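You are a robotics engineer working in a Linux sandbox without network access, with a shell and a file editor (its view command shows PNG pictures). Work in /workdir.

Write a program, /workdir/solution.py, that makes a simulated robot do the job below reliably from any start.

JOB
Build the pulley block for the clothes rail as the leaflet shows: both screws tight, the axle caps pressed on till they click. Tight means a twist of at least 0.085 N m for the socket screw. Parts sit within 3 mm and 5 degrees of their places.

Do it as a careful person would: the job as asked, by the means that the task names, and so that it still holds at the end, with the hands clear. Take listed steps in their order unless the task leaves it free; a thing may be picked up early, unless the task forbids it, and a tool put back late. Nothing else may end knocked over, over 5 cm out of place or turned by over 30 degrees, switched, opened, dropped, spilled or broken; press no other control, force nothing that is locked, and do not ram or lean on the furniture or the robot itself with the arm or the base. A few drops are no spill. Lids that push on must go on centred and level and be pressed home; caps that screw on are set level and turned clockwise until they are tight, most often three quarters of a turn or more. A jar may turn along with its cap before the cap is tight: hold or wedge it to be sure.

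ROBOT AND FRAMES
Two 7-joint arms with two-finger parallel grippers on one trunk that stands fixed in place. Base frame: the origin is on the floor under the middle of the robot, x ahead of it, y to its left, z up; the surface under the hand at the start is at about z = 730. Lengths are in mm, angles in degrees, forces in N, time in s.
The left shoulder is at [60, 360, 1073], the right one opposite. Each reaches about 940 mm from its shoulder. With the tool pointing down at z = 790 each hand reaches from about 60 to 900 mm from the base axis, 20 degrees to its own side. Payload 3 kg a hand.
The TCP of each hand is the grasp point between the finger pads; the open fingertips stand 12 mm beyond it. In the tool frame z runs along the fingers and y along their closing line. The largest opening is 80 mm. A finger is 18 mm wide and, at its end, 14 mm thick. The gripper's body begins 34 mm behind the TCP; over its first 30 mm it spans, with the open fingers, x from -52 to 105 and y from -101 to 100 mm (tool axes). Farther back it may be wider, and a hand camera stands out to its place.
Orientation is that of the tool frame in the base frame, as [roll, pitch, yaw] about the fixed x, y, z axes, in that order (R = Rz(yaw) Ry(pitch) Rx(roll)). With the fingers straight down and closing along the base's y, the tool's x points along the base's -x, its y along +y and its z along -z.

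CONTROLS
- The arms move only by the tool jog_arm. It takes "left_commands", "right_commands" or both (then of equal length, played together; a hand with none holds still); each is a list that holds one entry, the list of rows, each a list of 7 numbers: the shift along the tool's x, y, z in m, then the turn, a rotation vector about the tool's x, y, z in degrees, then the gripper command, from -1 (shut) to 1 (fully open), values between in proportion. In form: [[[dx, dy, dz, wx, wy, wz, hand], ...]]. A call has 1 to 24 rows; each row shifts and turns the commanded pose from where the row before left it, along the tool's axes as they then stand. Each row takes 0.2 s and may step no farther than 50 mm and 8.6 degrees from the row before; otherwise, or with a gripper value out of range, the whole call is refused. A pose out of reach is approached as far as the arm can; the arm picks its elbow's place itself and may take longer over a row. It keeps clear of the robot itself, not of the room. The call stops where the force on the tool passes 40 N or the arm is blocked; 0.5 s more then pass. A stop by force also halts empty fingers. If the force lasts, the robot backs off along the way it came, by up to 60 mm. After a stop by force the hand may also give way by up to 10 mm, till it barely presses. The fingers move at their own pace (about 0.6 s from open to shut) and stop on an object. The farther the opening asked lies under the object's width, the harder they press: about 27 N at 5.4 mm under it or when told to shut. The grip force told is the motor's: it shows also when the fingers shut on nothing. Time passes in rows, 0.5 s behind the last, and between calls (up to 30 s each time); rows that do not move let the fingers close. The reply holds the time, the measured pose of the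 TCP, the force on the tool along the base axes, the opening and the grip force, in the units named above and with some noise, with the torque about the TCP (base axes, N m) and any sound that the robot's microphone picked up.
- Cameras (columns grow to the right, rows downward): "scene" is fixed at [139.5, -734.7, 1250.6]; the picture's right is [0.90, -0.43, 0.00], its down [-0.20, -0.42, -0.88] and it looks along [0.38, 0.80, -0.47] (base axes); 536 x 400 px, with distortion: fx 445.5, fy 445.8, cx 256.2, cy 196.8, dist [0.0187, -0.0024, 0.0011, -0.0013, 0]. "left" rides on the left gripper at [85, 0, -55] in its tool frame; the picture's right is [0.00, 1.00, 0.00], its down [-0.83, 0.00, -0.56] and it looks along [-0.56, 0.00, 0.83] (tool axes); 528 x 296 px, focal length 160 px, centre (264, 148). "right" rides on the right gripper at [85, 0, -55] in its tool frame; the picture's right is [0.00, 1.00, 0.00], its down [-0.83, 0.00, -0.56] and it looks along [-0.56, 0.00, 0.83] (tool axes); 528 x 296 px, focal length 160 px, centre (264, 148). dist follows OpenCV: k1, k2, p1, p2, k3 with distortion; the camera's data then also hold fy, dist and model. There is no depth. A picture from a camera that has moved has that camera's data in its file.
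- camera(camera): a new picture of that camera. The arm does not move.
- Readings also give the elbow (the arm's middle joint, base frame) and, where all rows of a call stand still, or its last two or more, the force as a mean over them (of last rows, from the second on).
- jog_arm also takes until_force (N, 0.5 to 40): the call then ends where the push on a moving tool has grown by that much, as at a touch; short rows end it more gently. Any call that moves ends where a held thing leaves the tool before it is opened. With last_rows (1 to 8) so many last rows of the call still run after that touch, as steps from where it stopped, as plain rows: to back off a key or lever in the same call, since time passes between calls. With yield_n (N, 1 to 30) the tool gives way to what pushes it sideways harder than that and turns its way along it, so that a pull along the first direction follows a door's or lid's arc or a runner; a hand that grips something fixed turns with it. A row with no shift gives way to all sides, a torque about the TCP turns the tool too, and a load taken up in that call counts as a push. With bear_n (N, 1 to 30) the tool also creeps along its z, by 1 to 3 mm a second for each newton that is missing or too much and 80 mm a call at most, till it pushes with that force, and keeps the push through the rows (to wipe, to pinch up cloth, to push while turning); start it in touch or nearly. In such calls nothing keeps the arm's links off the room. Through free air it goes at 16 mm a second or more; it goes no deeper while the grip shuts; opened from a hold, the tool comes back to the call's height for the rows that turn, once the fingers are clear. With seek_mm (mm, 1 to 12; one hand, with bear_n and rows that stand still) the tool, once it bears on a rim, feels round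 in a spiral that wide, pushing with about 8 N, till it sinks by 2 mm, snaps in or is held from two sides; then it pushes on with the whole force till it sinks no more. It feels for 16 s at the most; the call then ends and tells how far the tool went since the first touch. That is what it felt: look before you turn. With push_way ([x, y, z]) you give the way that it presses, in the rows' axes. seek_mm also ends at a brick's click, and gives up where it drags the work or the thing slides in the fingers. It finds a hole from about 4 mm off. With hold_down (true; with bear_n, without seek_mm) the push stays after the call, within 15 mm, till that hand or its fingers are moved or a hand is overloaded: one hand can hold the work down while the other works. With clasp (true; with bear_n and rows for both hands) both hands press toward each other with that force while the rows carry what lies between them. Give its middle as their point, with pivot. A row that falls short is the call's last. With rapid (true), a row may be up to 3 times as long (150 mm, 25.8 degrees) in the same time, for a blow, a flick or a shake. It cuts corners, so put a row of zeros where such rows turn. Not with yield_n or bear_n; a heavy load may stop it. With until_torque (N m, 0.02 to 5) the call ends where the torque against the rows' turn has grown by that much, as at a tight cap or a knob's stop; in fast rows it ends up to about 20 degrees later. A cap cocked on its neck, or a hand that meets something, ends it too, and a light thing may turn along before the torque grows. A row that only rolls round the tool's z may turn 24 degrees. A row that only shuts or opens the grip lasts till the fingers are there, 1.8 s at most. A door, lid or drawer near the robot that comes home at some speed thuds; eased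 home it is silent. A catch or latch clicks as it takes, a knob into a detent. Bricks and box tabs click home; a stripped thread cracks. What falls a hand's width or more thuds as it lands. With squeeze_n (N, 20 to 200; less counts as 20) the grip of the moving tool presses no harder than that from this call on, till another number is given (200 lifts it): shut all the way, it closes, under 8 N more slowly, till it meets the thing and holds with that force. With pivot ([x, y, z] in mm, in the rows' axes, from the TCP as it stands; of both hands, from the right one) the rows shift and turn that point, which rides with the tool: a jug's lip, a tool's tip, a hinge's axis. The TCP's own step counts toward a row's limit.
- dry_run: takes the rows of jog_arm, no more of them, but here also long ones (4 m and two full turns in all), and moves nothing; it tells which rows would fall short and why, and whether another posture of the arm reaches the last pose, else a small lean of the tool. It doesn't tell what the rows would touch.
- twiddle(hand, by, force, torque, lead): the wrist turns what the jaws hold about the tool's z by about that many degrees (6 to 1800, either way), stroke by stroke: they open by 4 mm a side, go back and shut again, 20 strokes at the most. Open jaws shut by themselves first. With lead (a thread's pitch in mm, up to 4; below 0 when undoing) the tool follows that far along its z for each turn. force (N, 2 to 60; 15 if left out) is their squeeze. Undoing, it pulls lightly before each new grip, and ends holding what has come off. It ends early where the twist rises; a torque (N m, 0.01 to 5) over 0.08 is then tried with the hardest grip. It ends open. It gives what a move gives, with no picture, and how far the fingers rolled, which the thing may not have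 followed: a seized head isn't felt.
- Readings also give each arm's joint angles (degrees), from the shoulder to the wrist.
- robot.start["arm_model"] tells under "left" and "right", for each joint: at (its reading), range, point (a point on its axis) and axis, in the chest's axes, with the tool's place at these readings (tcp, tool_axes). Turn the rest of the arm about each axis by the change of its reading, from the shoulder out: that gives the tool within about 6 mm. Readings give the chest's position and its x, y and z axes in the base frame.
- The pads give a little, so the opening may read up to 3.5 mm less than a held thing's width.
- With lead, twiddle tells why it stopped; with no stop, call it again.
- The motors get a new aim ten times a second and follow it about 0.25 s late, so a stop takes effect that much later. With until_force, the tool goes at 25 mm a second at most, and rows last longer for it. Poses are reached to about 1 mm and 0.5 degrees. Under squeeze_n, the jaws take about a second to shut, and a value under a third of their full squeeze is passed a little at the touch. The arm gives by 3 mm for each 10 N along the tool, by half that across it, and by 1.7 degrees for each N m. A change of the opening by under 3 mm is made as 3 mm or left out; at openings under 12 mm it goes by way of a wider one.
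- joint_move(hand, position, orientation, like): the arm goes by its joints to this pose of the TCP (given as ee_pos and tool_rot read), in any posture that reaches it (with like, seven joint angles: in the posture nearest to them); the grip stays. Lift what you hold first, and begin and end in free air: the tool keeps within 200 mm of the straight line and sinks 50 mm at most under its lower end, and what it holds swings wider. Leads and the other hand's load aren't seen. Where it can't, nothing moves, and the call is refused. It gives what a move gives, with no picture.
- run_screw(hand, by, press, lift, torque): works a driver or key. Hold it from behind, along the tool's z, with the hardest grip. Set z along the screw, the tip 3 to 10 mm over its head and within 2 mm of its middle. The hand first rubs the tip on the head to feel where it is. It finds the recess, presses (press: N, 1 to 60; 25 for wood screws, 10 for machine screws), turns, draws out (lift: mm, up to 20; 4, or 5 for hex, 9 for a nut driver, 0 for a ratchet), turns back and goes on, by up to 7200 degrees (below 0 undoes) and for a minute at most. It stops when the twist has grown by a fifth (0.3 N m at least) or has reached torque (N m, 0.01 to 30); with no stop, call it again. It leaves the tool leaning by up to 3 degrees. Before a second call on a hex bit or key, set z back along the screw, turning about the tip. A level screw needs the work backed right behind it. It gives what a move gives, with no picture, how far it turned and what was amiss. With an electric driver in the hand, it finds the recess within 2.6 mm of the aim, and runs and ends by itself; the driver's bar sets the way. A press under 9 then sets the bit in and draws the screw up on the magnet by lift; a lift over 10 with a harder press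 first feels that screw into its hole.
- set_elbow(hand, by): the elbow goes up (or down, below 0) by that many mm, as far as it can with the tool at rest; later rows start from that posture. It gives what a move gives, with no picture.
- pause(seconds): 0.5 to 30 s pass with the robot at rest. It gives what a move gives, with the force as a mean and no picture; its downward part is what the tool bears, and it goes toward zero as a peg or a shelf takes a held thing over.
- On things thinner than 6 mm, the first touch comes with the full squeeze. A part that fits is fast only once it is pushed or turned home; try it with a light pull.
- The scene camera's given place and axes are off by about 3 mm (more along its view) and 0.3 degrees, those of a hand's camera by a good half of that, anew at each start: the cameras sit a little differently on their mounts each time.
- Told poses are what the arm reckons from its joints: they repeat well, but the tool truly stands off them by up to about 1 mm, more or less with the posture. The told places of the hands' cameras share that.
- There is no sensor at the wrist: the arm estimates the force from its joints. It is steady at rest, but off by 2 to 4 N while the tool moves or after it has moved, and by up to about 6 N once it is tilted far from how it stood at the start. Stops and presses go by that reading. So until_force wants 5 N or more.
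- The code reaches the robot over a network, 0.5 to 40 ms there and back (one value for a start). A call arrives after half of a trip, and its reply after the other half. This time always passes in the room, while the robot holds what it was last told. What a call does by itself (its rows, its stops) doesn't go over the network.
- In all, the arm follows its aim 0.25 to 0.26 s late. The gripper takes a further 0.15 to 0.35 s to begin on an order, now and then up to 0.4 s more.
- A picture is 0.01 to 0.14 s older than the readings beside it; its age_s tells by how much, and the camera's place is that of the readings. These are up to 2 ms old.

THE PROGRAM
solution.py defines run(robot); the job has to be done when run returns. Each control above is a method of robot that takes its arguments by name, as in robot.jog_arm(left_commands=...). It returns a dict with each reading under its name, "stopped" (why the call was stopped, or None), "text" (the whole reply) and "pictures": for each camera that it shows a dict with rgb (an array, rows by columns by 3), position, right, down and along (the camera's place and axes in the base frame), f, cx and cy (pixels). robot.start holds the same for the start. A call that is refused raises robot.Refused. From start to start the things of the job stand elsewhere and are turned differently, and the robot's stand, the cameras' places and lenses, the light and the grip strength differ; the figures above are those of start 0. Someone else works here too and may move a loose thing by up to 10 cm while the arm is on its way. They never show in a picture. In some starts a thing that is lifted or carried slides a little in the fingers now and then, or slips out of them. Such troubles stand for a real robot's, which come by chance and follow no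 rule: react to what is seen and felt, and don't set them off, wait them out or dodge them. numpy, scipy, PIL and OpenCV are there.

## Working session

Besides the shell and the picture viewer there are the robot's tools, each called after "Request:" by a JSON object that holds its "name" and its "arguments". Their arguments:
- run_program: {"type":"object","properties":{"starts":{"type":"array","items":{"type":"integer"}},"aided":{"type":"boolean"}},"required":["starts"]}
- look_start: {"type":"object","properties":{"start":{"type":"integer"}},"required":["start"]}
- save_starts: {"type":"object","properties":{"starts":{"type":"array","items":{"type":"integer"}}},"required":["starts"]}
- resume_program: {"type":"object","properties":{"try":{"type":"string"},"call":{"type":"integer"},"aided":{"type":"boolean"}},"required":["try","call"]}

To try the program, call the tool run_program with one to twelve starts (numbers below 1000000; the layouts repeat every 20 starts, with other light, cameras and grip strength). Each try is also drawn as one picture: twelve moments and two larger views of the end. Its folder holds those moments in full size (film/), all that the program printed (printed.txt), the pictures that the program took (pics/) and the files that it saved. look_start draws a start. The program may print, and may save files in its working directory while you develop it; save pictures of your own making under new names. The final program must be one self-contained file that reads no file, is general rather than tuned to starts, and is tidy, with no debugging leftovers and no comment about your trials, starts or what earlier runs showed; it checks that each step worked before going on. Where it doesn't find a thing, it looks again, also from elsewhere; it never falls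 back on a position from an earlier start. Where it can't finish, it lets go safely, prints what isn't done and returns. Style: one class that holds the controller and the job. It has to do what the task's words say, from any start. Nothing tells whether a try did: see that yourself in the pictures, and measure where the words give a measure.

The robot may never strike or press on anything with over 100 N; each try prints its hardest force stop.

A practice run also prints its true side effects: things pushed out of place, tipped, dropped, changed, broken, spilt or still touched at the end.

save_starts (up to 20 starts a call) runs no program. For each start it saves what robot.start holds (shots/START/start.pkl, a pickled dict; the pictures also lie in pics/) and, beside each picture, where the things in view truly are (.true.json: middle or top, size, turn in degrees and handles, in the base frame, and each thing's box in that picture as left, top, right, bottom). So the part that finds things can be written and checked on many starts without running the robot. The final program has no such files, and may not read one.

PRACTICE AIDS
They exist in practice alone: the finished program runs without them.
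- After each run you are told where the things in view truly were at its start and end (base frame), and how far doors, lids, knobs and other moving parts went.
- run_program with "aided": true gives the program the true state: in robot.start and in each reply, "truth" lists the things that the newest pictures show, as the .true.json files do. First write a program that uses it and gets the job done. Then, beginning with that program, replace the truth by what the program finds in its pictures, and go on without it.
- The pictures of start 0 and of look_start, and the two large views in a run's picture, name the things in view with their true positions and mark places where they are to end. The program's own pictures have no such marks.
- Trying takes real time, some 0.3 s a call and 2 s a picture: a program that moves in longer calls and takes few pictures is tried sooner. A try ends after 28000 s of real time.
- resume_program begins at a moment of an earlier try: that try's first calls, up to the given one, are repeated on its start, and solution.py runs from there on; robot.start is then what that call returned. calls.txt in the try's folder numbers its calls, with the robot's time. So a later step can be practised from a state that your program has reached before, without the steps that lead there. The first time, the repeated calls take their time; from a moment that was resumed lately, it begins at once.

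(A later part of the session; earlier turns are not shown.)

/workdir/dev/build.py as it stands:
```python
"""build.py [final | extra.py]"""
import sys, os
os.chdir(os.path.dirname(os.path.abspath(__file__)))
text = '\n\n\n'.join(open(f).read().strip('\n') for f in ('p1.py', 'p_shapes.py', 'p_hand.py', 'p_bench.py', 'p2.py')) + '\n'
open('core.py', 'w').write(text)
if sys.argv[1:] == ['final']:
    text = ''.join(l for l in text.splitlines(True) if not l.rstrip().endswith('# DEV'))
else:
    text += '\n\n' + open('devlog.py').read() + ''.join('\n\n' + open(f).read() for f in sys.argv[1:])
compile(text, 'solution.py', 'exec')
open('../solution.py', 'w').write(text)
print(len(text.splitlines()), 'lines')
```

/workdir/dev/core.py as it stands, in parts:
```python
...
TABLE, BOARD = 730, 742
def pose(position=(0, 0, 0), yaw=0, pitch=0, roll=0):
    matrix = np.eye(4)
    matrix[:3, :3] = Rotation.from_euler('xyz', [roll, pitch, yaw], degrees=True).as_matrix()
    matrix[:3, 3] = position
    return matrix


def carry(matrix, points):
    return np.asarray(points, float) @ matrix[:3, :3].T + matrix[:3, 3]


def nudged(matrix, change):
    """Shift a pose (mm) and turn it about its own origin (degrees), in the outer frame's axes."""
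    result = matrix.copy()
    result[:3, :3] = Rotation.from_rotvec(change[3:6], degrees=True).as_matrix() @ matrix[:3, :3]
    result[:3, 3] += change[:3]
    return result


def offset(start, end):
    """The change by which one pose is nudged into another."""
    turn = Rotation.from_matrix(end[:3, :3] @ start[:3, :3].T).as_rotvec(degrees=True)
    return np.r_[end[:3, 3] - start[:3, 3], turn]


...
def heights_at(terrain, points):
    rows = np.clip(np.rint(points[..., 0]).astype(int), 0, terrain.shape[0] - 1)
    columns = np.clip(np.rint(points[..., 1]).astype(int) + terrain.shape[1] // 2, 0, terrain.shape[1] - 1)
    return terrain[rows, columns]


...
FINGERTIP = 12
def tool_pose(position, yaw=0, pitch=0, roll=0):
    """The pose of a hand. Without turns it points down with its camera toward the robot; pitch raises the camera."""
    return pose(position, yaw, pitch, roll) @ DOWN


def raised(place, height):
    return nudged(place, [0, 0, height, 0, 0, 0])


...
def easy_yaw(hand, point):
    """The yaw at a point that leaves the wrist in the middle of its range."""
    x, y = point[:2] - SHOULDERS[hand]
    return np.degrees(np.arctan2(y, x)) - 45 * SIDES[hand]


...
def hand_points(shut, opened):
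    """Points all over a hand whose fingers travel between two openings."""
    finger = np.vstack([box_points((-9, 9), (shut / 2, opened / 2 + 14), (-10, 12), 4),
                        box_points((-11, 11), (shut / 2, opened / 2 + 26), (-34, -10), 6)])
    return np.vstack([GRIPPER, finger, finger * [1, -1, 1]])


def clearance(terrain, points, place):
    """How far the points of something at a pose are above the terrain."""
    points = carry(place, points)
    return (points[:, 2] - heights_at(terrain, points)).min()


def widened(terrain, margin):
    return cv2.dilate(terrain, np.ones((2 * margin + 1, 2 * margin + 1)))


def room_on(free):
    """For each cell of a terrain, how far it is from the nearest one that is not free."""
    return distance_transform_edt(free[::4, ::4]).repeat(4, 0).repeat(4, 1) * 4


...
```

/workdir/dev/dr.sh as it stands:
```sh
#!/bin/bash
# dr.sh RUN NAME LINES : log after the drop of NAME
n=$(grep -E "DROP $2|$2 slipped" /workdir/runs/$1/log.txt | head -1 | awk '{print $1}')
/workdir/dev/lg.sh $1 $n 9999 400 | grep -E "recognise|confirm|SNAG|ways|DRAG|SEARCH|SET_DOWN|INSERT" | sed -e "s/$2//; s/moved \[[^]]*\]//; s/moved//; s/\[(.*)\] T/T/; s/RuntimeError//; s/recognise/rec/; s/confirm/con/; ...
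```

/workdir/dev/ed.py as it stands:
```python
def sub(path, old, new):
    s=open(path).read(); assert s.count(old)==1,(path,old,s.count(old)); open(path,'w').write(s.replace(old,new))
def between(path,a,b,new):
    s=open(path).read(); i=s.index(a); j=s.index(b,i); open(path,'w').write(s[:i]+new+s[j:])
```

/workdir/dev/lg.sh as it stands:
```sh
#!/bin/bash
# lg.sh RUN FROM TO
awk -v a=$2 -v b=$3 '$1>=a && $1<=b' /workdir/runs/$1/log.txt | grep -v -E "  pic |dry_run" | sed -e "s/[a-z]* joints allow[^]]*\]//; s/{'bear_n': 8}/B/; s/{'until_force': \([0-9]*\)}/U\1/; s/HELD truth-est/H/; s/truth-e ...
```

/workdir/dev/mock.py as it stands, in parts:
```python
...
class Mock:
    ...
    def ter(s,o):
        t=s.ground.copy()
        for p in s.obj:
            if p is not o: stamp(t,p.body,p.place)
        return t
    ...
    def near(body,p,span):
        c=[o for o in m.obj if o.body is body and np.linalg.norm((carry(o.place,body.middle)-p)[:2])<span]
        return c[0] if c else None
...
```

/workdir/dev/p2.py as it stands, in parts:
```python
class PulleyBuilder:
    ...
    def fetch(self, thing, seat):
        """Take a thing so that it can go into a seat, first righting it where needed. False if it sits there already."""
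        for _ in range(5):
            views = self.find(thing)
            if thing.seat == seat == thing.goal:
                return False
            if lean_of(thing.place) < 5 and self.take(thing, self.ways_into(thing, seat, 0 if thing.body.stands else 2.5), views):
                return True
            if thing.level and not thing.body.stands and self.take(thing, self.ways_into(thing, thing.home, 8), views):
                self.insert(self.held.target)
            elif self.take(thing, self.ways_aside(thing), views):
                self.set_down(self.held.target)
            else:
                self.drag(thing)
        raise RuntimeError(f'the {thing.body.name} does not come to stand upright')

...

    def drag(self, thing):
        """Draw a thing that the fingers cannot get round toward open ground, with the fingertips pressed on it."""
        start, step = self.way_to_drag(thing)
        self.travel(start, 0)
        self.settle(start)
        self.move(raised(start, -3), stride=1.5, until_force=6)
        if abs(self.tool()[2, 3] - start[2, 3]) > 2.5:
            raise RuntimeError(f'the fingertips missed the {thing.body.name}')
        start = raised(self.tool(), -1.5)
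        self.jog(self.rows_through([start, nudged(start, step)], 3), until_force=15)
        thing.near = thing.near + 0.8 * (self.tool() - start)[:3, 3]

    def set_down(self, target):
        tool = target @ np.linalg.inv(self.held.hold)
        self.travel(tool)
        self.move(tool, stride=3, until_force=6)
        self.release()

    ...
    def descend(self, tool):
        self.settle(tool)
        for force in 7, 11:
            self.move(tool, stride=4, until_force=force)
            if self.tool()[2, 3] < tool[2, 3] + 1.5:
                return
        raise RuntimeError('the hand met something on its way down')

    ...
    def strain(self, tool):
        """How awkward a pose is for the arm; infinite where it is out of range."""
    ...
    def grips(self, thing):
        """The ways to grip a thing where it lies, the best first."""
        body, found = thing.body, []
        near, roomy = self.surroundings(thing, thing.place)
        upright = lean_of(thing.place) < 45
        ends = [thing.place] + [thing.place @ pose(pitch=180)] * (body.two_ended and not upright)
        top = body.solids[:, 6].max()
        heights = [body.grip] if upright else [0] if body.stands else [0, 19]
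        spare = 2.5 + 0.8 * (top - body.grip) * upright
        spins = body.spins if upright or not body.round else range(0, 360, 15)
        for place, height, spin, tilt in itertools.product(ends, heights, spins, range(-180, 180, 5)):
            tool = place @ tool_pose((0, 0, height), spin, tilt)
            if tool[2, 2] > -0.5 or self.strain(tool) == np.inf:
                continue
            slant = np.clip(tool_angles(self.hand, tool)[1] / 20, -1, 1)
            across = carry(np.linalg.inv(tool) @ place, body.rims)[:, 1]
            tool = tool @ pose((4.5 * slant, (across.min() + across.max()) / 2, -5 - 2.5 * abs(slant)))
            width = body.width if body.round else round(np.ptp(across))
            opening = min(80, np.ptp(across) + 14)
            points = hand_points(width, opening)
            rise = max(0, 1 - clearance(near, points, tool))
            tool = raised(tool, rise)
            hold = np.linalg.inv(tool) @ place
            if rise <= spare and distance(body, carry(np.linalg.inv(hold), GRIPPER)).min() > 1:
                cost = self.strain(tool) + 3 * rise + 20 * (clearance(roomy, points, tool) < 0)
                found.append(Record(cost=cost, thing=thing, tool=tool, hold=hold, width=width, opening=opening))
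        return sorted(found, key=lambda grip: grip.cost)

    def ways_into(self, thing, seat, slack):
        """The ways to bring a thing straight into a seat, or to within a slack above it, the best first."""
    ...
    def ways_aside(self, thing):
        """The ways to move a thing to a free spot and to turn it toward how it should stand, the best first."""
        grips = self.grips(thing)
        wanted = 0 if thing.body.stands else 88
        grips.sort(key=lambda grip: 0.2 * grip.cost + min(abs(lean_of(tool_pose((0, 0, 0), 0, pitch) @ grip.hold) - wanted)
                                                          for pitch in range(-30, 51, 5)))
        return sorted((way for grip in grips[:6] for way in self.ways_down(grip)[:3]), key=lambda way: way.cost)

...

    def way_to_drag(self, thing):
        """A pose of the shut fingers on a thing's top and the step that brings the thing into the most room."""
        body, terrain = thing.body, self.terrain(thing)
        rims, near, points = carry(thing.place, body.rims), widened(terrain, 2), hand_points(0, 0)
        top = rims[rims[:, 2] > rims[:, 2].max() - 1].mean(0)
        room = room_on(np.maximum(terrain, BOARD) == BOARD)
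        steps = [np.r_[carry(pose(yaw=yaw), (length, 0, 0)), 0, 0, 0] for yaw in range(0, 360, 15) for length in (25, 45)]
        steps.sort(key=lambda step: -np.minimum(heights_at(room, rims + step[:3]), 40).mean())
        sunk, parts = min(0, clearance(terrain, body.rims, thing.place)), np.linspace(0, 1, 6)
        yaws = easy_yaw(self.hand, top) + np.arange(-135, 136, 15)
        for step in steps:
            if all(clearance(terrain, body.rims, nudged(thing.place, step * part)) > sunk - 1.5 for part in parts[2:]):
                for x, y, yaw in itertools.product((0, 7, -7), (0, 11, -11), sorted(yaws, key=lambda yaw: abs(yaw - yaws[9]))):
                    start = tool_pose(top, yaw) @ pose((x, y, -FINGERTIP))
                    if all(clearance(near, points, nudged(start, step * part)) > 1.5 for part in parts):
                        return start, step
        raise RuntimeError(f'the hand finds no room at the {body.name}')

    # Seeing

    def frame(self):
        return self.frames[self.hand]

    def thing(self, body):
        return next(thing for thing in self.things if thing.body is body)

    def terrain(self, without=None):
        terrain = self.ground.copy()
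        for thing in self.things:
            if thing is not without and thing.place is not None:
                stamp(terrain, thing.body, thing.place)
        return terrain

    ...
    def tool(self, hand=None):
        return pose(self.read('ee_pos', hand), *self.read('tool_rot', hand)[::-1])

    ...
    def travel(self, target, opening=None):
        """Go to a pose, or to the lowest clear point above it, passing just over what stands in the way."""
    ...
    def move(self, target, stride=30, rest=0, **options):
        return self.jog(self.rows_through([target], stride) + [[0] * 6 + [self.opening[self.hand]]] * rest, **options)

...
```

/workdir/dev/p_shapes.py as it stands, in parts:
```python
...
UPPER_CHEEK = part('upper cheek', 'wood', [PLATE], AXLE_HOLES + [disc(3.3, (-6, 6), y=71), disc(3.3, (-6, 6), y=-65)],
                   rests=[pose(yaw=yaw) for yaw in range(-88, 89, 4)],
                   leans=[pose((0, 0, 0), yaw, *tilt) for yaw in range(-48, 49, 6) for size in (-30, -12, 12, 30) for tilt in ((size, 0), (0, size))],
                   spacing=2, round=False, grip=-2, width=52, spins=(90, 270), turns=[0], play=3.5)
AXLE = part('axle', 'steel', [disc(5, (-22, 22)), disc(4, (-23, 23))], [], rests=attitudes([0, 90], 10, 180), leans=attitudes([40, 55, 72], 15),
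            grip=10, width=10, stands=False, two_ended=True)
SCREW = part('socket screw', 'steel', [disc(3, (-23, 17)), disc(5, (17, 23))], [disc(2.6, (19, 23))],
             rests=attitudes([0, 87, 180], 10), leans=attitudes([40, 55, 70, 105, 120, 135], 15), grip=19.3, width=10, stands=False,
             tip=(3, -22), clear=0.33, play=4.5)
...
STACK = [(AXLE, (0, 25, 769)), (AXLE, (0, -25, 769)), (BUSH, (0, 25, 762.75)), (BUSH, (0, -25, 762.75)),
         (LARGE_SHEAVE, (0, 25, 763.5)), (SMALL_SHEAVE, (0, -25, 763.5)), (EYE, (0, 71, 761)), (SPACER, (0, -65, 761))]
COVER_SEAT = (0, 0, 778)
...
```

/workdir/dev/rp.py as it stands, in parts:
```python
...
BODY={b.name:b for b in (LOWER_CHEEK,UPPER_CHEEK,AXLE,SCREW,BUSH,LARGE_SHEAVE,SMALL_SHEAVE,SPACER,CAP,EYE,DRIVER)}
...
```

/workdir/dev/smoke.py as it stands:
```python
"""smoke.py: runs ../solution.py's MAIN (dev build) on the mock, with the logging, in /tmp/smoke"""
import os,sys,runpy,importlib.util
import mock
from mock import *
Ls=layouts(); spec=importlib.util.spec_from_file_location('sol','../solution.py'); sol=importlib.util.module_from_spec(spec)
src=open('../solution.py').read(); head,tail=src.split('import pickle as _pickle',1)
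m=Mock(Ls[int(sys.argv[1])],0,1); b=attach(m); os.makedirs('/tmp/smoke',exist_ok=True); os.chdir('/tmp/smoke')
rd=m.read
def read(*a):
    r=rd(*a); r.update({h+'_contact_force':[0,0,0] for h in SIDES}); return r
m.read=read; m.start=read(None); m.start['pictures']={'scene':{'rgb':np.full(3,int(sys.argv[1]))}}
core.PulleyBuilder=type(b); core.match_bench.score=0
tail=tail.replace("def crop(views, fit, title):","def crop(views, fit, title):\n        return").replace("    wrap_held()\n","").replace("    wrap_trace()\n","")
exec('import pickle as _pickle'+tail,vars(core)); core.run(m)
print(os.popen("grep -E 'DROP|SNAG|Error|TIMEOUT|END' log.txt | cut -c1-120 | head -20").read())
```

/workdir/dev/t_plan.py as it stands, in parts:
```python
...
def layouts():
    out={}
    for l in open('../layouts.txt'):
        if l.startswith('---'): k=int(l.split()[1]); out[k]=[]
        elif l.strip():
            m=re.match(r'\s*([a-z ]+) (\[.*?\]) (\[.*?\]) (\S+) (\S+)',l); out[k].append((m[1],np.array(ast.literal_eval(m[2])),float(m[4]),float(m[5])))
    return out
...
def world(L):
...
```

```bash
cd /workdir/dev; cat > t_lie.py <<'E'
from t_plan import *
Ls=layouts(); rng=np.random.default_rng(1); name=sys.argv[1]; body=BODY[name]; res=[]
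for k in range(int(sys.argv[2])):
    b=world(Ls[k%20]); F=b.frame()
    done=STACK+[(UPPER_CHEEK,COVER_SEAT)] if body is not AXLE else STACK[:k%2]
    used=set()
    for q,seat in done:
        th=next(t for t in b.things if t.body is q and id(t) not in used); used.add(id(th)); th.place=F@pose(seat); th.seat=seat
    th=next(t for t in b.things if t.body is body and id(t) not in used); ter=b.terrain(th)
    while 1:
        p=np.array([rng.uniform(-75,75),rng.uniform(-150,80)*(-1 if body is AXLE else 1),0]); P=F@pose(p,rng.uniform(0,360),87 if body is SCREW else 90)
        P=raised(P,-clearance(ter,body.rims,P)); h=heights_at(ter,carry(P,body.rims))
        if np.ptp(h)<1 or (np.mean(h==h.max())>.7 and heights_at(ter,P[:3,3])==h.max()): break
    th.place=P; th.near=P[:3,3]; b.hand='left' if body is AXLE else 'right'
    g=b.grips(th); d=b.ways_into(th,th.home,8) if g else []
    res.append((bool(g),bool(d)))
    if not g:
        try: b.way_to_drag(th); s='drag'
        except RuntimeError: s='NODRAG'
        print(p[:2].round(),round(P[2,3]),round(np.degrees(np.arctan2(P[1,2],P[0,2]))),s,end='; ',flush=True)
print('\ngrip %.2f direct %.2f'%tuple(np.mean(res,0)))
E
timeout 280 python3 t_lie.py "socket screw" 40 & timeout 280 python3 t_lie.py axle 40 > /tmp/o2; wait; cat /tmp/o2
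```

```text
[ 67. -78.] 746 152 drag; [  -7. -119.] 746 145 drag; [ -33. -113.] 746 -11 drag; [   2. -123.] 746 -136 drag; [-66.  -2.] 746 -53 drag; [-53.  39.] 746 -114 drag; [  43. -106.] 746 -71 drag; [54. 52.] 746 170 drag; [ 59. -53.] 746 -148 drag; [-71.   5.] 746 -29 drag; [  50. -136.] 746 -63 drag; [-50. -64.] 746 114 drag; [  29. -109.] 746 143 drag; [55. -5.] 746 -68 drag; [-24. -25.] 788 71 drag; [ 74. -94.] 746 92 drag; [  30. -120.] 746 135 drag; [13. 43.] 788 -98 drag; [ -59. -103.] 746 102 drag; [71. 28.] 746 -75 drag; [ 70. -58.] 746 106 drag; [  52. -121.] 746 -96 drag; [ 51. -60.] 746 -9 drag; [19. 10.] 788 -172 drag; [-45.  77.] 746 -87 drag; [  61. -146.] 746 109 drag; [ 75. -90.] 746 -54 drag; 
grip 0.33 direct 0.28
[ -7. 119.] 747 145 drag; [ 49. -54.] 747 -122 drag; [ 29. 109.] 747 143 drag; [-74.  90.] 747 152 drag; [55.  5.] 747 -68 drag; [-47.  60.] 747 83 drag; [-45. -77.] 747 -87 drag; [-64. -71.] 747 -166 drag; [ 11. 114.] 747 -17 drag; [-52.  33.] 747 52 NODRAG; [-32. 128.] 747 -93 drag; [-17. 145.] 747 29 drag; [-71. 135.] 747 -13 drag; 
grip 0.68 direct 0.53
```

```bash
cd /workdir/dev; cat > e3.py <<'E'
from ed import *
sub('p2.py', "        spare = 2.5 + 0.8 * (top - body.grip) * upright\n", "")
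sub('p2.py', "            opening = min(80, np.ptp(across) + 14)\n", "            opening = min(80, np.ptp(across) + (14 if upright or body.stands else 11))\n            spare = 2.5 + (0.8 * (top - body.grip) if upright else 2.2 - 1.5 * abs(slant))\n")
E
python3 e3.py; python3 build.py; timeout 280 python3 t_lie.py "socket screw" 40 & timeout 280 python3 t_lie.py axle 40 > /tmp/o2; wait; cat /tmp/o2
```

```text
1456 lines
[ 67. -78.] 746 152 drag; [  -7. -119.] 746 145 drag; [ -33. -113.] 746 -11 drag; [   2. -123.] 746 -136 drag; [-66.  -2.] 746 -53 drag; [-53.  39.] 746 -114 drag; [54. 52.] 746 170 drag; [ 59. -53.] 746 -148 drag; [  50. -136.] 746 -63 drag; [-50. -64.] 746 114 drag; [  29. -109.] 746 143 drag; [55. -5.] 746 -68 drag; [-24. -25.] 788 71 drag; [  30. -120.] 746 135 drag; [71. 28.] 746 -75 drag; [ 70. -58.] 746 106 drag; [-45.  77.] 746 -87 drag; [  61. -146.] 746 109 drag; [ 75. -90.] 746 -54 drag; 
grip 0.53 direct 0.28
[ 49. -54.] 747 -122 drag; [ 29. 109.] 747 143 drag; [-74.  90.] 747 152 drag; [55.  5.] 747 -68 drag; [-47.  60.] 747 83 drag; [-45. -77.] 747 -87 drag; [-64. -71.] 747 -166 drag; [ 11. 114.] 747 -17 drag; [-52.  33.] 747 52 NODRAG; [-32. 128.] 747 -93 drag; [-17. 145.] 747 29 drag; [-71. 135.] 747 -13 drag; 
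grip 0.70 direct 0.55
```

```bash
cd /workdir/dev; cat > e4.py <<'E'
from ed import *
between('p2.py', "    def drag(self, thing):", "    def set_down", '''    def sweep(self, thing):
        """Push a thing that the fingers cannot get round toward open ground, with the side of the shut fingers."""
        start, end = self.way_to_sweep(thing)
        self.travel(start, 0)
        self.descend(start)
        self.move(end, stride=4, until_force=10)
        thing.near = thing.near + 0.8 * (self.tool() - start)[:3, 3]

''')
between('p2.py', "    def way_to_drag(self, thing):", "    # Seeing", '''    def way_to_sweep(self, thing):
        """Two poses between which the shut fingers push a thing into the most room."""
        body, terrain, points = thing.body, self.terrain(thing), hand_points(0, 0)
        rims, room = carry(thing.place, body.rims), room_on(terrain <= BOARD)
        others, everything = widened(terrain, 2), widened(self.terrain(), 2)
        steps = sorted(itertools.product(range(0, 360, 15), (30, 50, 75)), key=lambda step: 0.05 * step[1] + 4 * self.chance.random()
                       - np.minimum(heights_at(room, carry(pose(yaw=step[0]), (step[1], 0, 0)) + rims), 45).mean())
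        sunk, parts = min(0, clearance(terrain, body.rims, thing.place)), np.linspace(0, 1, 9)
        yaws = easy_yaw(self.hand, thing.near) + np.array(sorted(range(-135, 136, 15), key=abs))
        for heading, length in steps:
            lane = pose(thing.near, heading)
            step = np.r_[lane[:3, 0] * length, 0, 0, 0]
            if min(clearance(terrain, body.rims, nudged(thing.place, step * part)) for part in parts[2:]) < sunk - 1.5:
                continue
            for back, aside, yaw in itertools.product(np.arange(17, body.radius + 24, 6), (0, 7, -7), yaws):
                start = tool_pose(carry(lane, (-back, aside, FINGERTIP)), yaw)
                gap = clearance(everything, points, start)
                if gap > 1:
                    gap = min(gap, *(clearance(others, points, nudged(start, step * part)) for part in parts))
                if gap > 1 and self.strain(start) < np.inf:
                    start = raised(start, 1.5 - min(gap, thing.near[2] - rims[:, 2].min()))
                    return start, nudged(start, step)
        raise RuntimeError(f'the hand finds no room at the {body.name}')

''')
sub('p2.py', "self.drag(thing)", "self.sweep(thing)")
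sub('devlog.py', "'drag'", "'sweep'")
sub('dr.sh', "DRAG", "SWEEP")
between('t_lie.py', "        try: b.way_to_drag", "        print(p[:2]", '''        try:
            t=time.time(); a,e=b.way_to_sweep(th); th.place=nudged(P,offset(a,e)*[1,1,0,0,0,0]); th.place=raised(th.place,-clearance(ter,body.rims,th.place)); s='%s z%.0f %.0fs '%(offset(a,e)[:2].round(),a[2,3],time.time()-t); s+='OK' if b.grips(th) else 'again'
        except RuntimeError: s='NOROOM'
''')
E
python3 e4.py; python3 build.py; timeout 280 python3 t_lie.py "socket screw" 40 & timeout 280 python3 t_lie.py axle 40 > /tmp/o2; wait; cat /tmp/o2
```

```text
1458 lines
[ 67. -78.] 746 152 [  8. -29.] z756 0s OK; [  -7. -119.] 746 145 [-48.  13.] z756 0s OK; [ -33. -113.] 746 -11 [-72.  19.] z756 0s OK; [   2. -123.] 746 -136 [-72.  19.] z756 0s OK; [-66.  -2.] 746 -53 [-38.  65.] z756 0s OK; [-53.  39.] 746 -114 [-19. -72.] z756 1s OK; [54. 52.] 746 170 [ 0. 75.] z756 0s OK; [ 59. -53.] 746 -148 [  0. -50.] z756 0s again; [  50. -136.] 746 -63 [30.  0.] z756 0s OK; [-50. -64.] 746 114 [  0. -30.] z756 1s again; [  29. -109.] 746 143 [50.  0.] z756 0s OK; [55. -5.] 746 -68 [  0. -75.] z756 0s OK; [-24. -25.] 788 71 [-65. -38.] z798 0s OK; [  30. -120.] 746 135 [ 72. -19.] z756 0s OK; [71. 28.] 746 -75 [ 0. 75.] z756 0s OK; [ 70. -58.] 746 106 [  0. -75.] z756 0s OK; [-45.  77.] 746 -87 [-38. -65.] z756 0s again; [  61. -146.] 746 109 [ 35. -35.] z756 0s OK; [ 75. -90.] 746 -54 [  8. -29.] z756 0s again; 
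grip 0.53 direct 0.28
[ 49. -54.] 747 -122 [  0. -50.] z756 0s OK; [ 29. 109.] 747 143 [-8. 29.] z756 0s again; [-74.  90.] 747 152 [-21. -21.] z756 2s OK; [55.  5.] 747 -68 [ 0. 75.] z756 0s again; [-47.  60.] 747 83 [ 0. 30.] z756 0s OK; [-45. -77.] 747 -87 [-38.  65.] z756 0s OK; [-64. -71.] 747 -166 [ 13. -48.] z756 1s again; [ 11. 114.] 747 -17 [72. 19.] z756 0s OK; [-52.  33.] 747 52 NOROOM; [-32. 128.] 747 -93 [-48. -13.] z758 1s OK; [-17. 145.] 747 29 [72. 19.] z756 0s OK; [-71. 135.] 747 -13 NOROOM; 
grip 0.70 direct 0.55
```

```bash
cd /workdir/dev; cat > e5.py <<'E'
from ed import *
between('mock.py', "                if new==0 and until_force==15", "                s.w[h]=new", '''                if new==0 and until_force==10:
                  for o in s.obj:
                    if s.seat(o) is None and np.linalg.norm((o.place-T)[:2,3])<20:
                      o.place=nudged(o.place,[*(T[:3,:3]@r[:3]*1000)[:2],0,0,0,0]); o.place=raised(o.place,-clearance(s.ter(o),o.body.rims,o.place))
''')
E
python3 e5.py; python3 build.py; (timeout 500 python3 smoke.py 3; tail -3 /tmp/smoke/log.txt) & timeout 550 python3 mock.py 0.012 5 6 2>&1 | tail -30; wait
```

```text
1458 lines
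The pulley block is built.
 291  597.1 END cpu 17

 290  593.0   jog l 1  [475.  24. 824.] [-90.  -0.   0.] F [0, 0, 0] Mz 0 w 0.0  
 291  597.1   jog l 18  [ 330.  450. 1000.] [-0. -0. -0.] F [0, 0, 0] Mz 0 w 0.0  
 291  597.1 END cpu 17
   DROP flanged bush [553.3 200.6 770.8] 0
Trying to fit the flanged bush: the flanged bush slipped from the fingers
   DROP spacer [495.1 202.  751.8] 90
Trying to fit the spacer: the spacer slipped from the fingers
   DROP socket screw [633.6 -82.2 765.7] 87
Trying to insert a screw: the socket screw slipped from the fingers
   DROP socket screw [561.7 -55.3 746.1] 87
Trying to insert a screw: the socket screw slipped from the fingers
   DROP hex screwdriver [ 674.  -185.9  755.2] 90
Trying to put the screwdriver back: the hex screwdriver slipped from the fingers
Trying to put the screwdriver back: the hex screwdriver does not come to stand upright
Trying to put the screwdriver back: the hex screwdriver does not come to stand upright
Trying to put the screwdriver back: the hex screwdriver does not come to stand upright
Trying to put the screwdriver back: the hex screwdriver does not come to stand upright
Trying to put the screwdriver back: the hex screwdriver does not come to stand upright
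Trying to put the screwdriver back: the hex screwdriver does not come to stand upright
Trying to put the screwdriver back: the hex screwdriver does not come to stand upright
Trying to put the screwdriver back: the hex screwdriver does not come to stand upright
Trying to put the screwdriver back: the hex screwdriver does not come to stand upright
Not done: put the screwdriver back; set an axle cap on; press an axle cap home; set an axle cap on; press an axle cap home
   robot 1534s pics 309 cpu 61
== 6
   DROP axle [488.2  42.2 758.9] 90
Trying to fit the axle: the axle slipped from the fingers
   DROP flanged bush [499.2  40.2 762.8] 180
Trying to fit the flanged bush: the flanged bush slipped from the fingers
   DROP upper cheek [592.7  -7.9 798. ] 0
Trying to fit the upper cheek: the upper cheek slipped from the fingers
The pulley block is built.
   robot 703s pics 122 cpu 22
```

```bash
cd /workdir/dev; cat > t_drv.py <<'E'
from t_plan import *
Ls=layouts(); rng=np.random.default_rng(1); body=BODY[sys.argv[1]]; res=[]
for k in range(int(sys.argv[2])):
    b=world(Ls[k%20]); F=b.frame(); used=set()
    for q,seat in (STACK+[(UPPER_CHEEK,COVER_SEAT)] if body is not AXLE else []):
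        th=next(t for t in b.things if t.body is q and id(t) not in used); used.add(id(th)); th.place=F@pose(seat); th.seat=seat
    th=next(t for t in b.things if t.body is body and id(t) not in used); ter=b.terrain(th); th.goal=th.home
    while 1:
        p=np.array([rng.uniform(-150,140),rng.uniform(-280,0)*(-1 if body is AXLE else 1),0]); P=F@pose(p,rng.uniform(0,360),87 if body is SCREW else 90)
        P=raised(P,-clearance(ter,body.rims,P)); h=heights_at(ter,carry(P,body.rims))
        if np.ptp(h)<1: break
    b.hand='left' if body is AXLE else 'right'; out=''
    for n in range(5):
        th.place=P; th.near=P[:3,3]; w=b.ways_into(th,th.home,8)
        if w: out+='IN%d'%len(w); break
        w=b.ways_aside(th)
        if w: P=w[0].target; out+='a(%.0f %.0f y%.0f) '%(*P[:2,3],np.degrees(np.arctan2(P[1,2],P[0,2])))
        else:
            try: a,e=b.way_to_sweep(th); P=nudged(P,offset(a,e)*[1,1,0,0,0,0]); out+='s '
            except RuntimeError: out+='NOROOM'; break
        P=raised(P,-clearance(ter,body.rims,P))
    print(k,out,end='; ',flush=True)
E
timeout 280 python3 t_drv.py "hex screwdriver" 20 & timeout 280 python3 t_drv.py "socket screw" 20 > /tmp/o2; wait; echo; cat /tmp/o2
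```

```text
0 IN55; 1 IN119; 2 a(355 -151 y170) IN83; 3 IN36; 4 IN24; 5 a(505 109 y2) a(505 109 y-178) IN99; 6 IN12; 7 IN20; 8 IN73; 9 IN69; 10 IN76; 11 a(455 -41 y-6) a(455 -41 y174) IN114; 12 a(405 -131 y169) IN87; 13 IN121; 14 a(355 -101 y176) IN82; 15 s IN37; 16 IN13; 17 s a(355 -131 y-7) a(355 -131 y173) IN83; 18 a(455 109 y-175) IN99; 19 a(355 -51 y-179) IN82; 
0 s a(355 -21 y-176) IN4; 1 s s s s a(375 -101 y-6) ; 2 a(375 -271 y-29) IN3; 3 IN2; 4 s s s s a(455 -101 y168) ; 5 IN2; 6 s IN6; 7 a(405 -251 y153) IN1; 8 s a(405 -161 y-15) a(405 -161 y165) IN4; 9 a(455 -301 y143) IN2; 10 IN2; 11 a(455 -41 y174) IN4; 12 IN2; 13 a(335 -51 y3) a(335 -51 y-177) IN4; 14 s NOROOM; 15 IN1; 16 IN5; 17 s a(375 -151 y169) IN3; 18 IN4; 19 s s s s s ; 
```

```bash
cd /workdir/dev; cat > e6.py <<'E'
from ed import *
sub('p2.py', "        rims, room = carry(thing.place, body.rims), room_on(terrain <= BOARD)\n        others, everything = widened(terrain, 2), widened(self.terrain(), 2)\n",
"        rims, others, everything = carry(thing.place, body.rims), widened(terrain, 2), widened(self.terrain(), 2)\n        room = np.minimum(room_on(terrain <= BOARD), 45) + 0.3 * np.minimum(room_on(terrain < BOARD + 43), 120)\n")
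sub('p2.py', "- np.minimum(heights_at(room, carry(pose(yaw=step[0]), (step[1], 0, 0)) + rims), 45).mean())", "- heights_at(room, carry(pose(yaw=step[0]), (step[1], 0, 0)) + rims).mean())")
E
python3 e6.py; python3 build.py; timeout 280 python3 t_drv.py "axle" 20 & timeout 280 python3 t_drv.py "socket screw" 20 > /tmp/o2; wait; echo; cat /tmp/o2; timeout 200 python3 smoke.py 7 | head -3
```

```text
1458 lines
0 IN88; 1 IN5; 2 IN44; 3 a(375 129 y-171) IN24; 4 IN5; 5 IN46; 6 s IN6; 7 IN26; 8 IN15; 9 IN4; 10 a(485 -21 y-177) IN28; 11 a(635 159 y-154) IN28; 12 a(585 169 y-155) IN2; 13 a(355 69 y-180) IN33; 14 IN11; 15 a(335 -31 y-10) IN26; 16 IN5; 17 s s IN21; 18 IN3; 19 IN6; 
0 s a(355 -21 y-176) IN4; 1 s a(375 -101 y174) IN4; 2 a(375 -271 y-29) IN3; 3 IN2; 4 s a(455 -101 y168) IN2; 5 IN2; 6 s IN6; 7 a(405 -251 y153) IN1; 8 s a(405 -161 y-15) a(405 -161 y165) IN4; 9 a(455 -301 y143) IN2; 10 IN2; 11 a(455 -41 y174) IN4; 12 IN2; 13 a(335 -51 y3) a(335 -51 y-177) IN4; 14 s NOROOM; 15 IN1; 16 IN5; 17 s a(375 -151 y169) IN3; 18 IN4; 19 s s s s s ; The pulley block is built.
 283  581.5 END cpu 16
```

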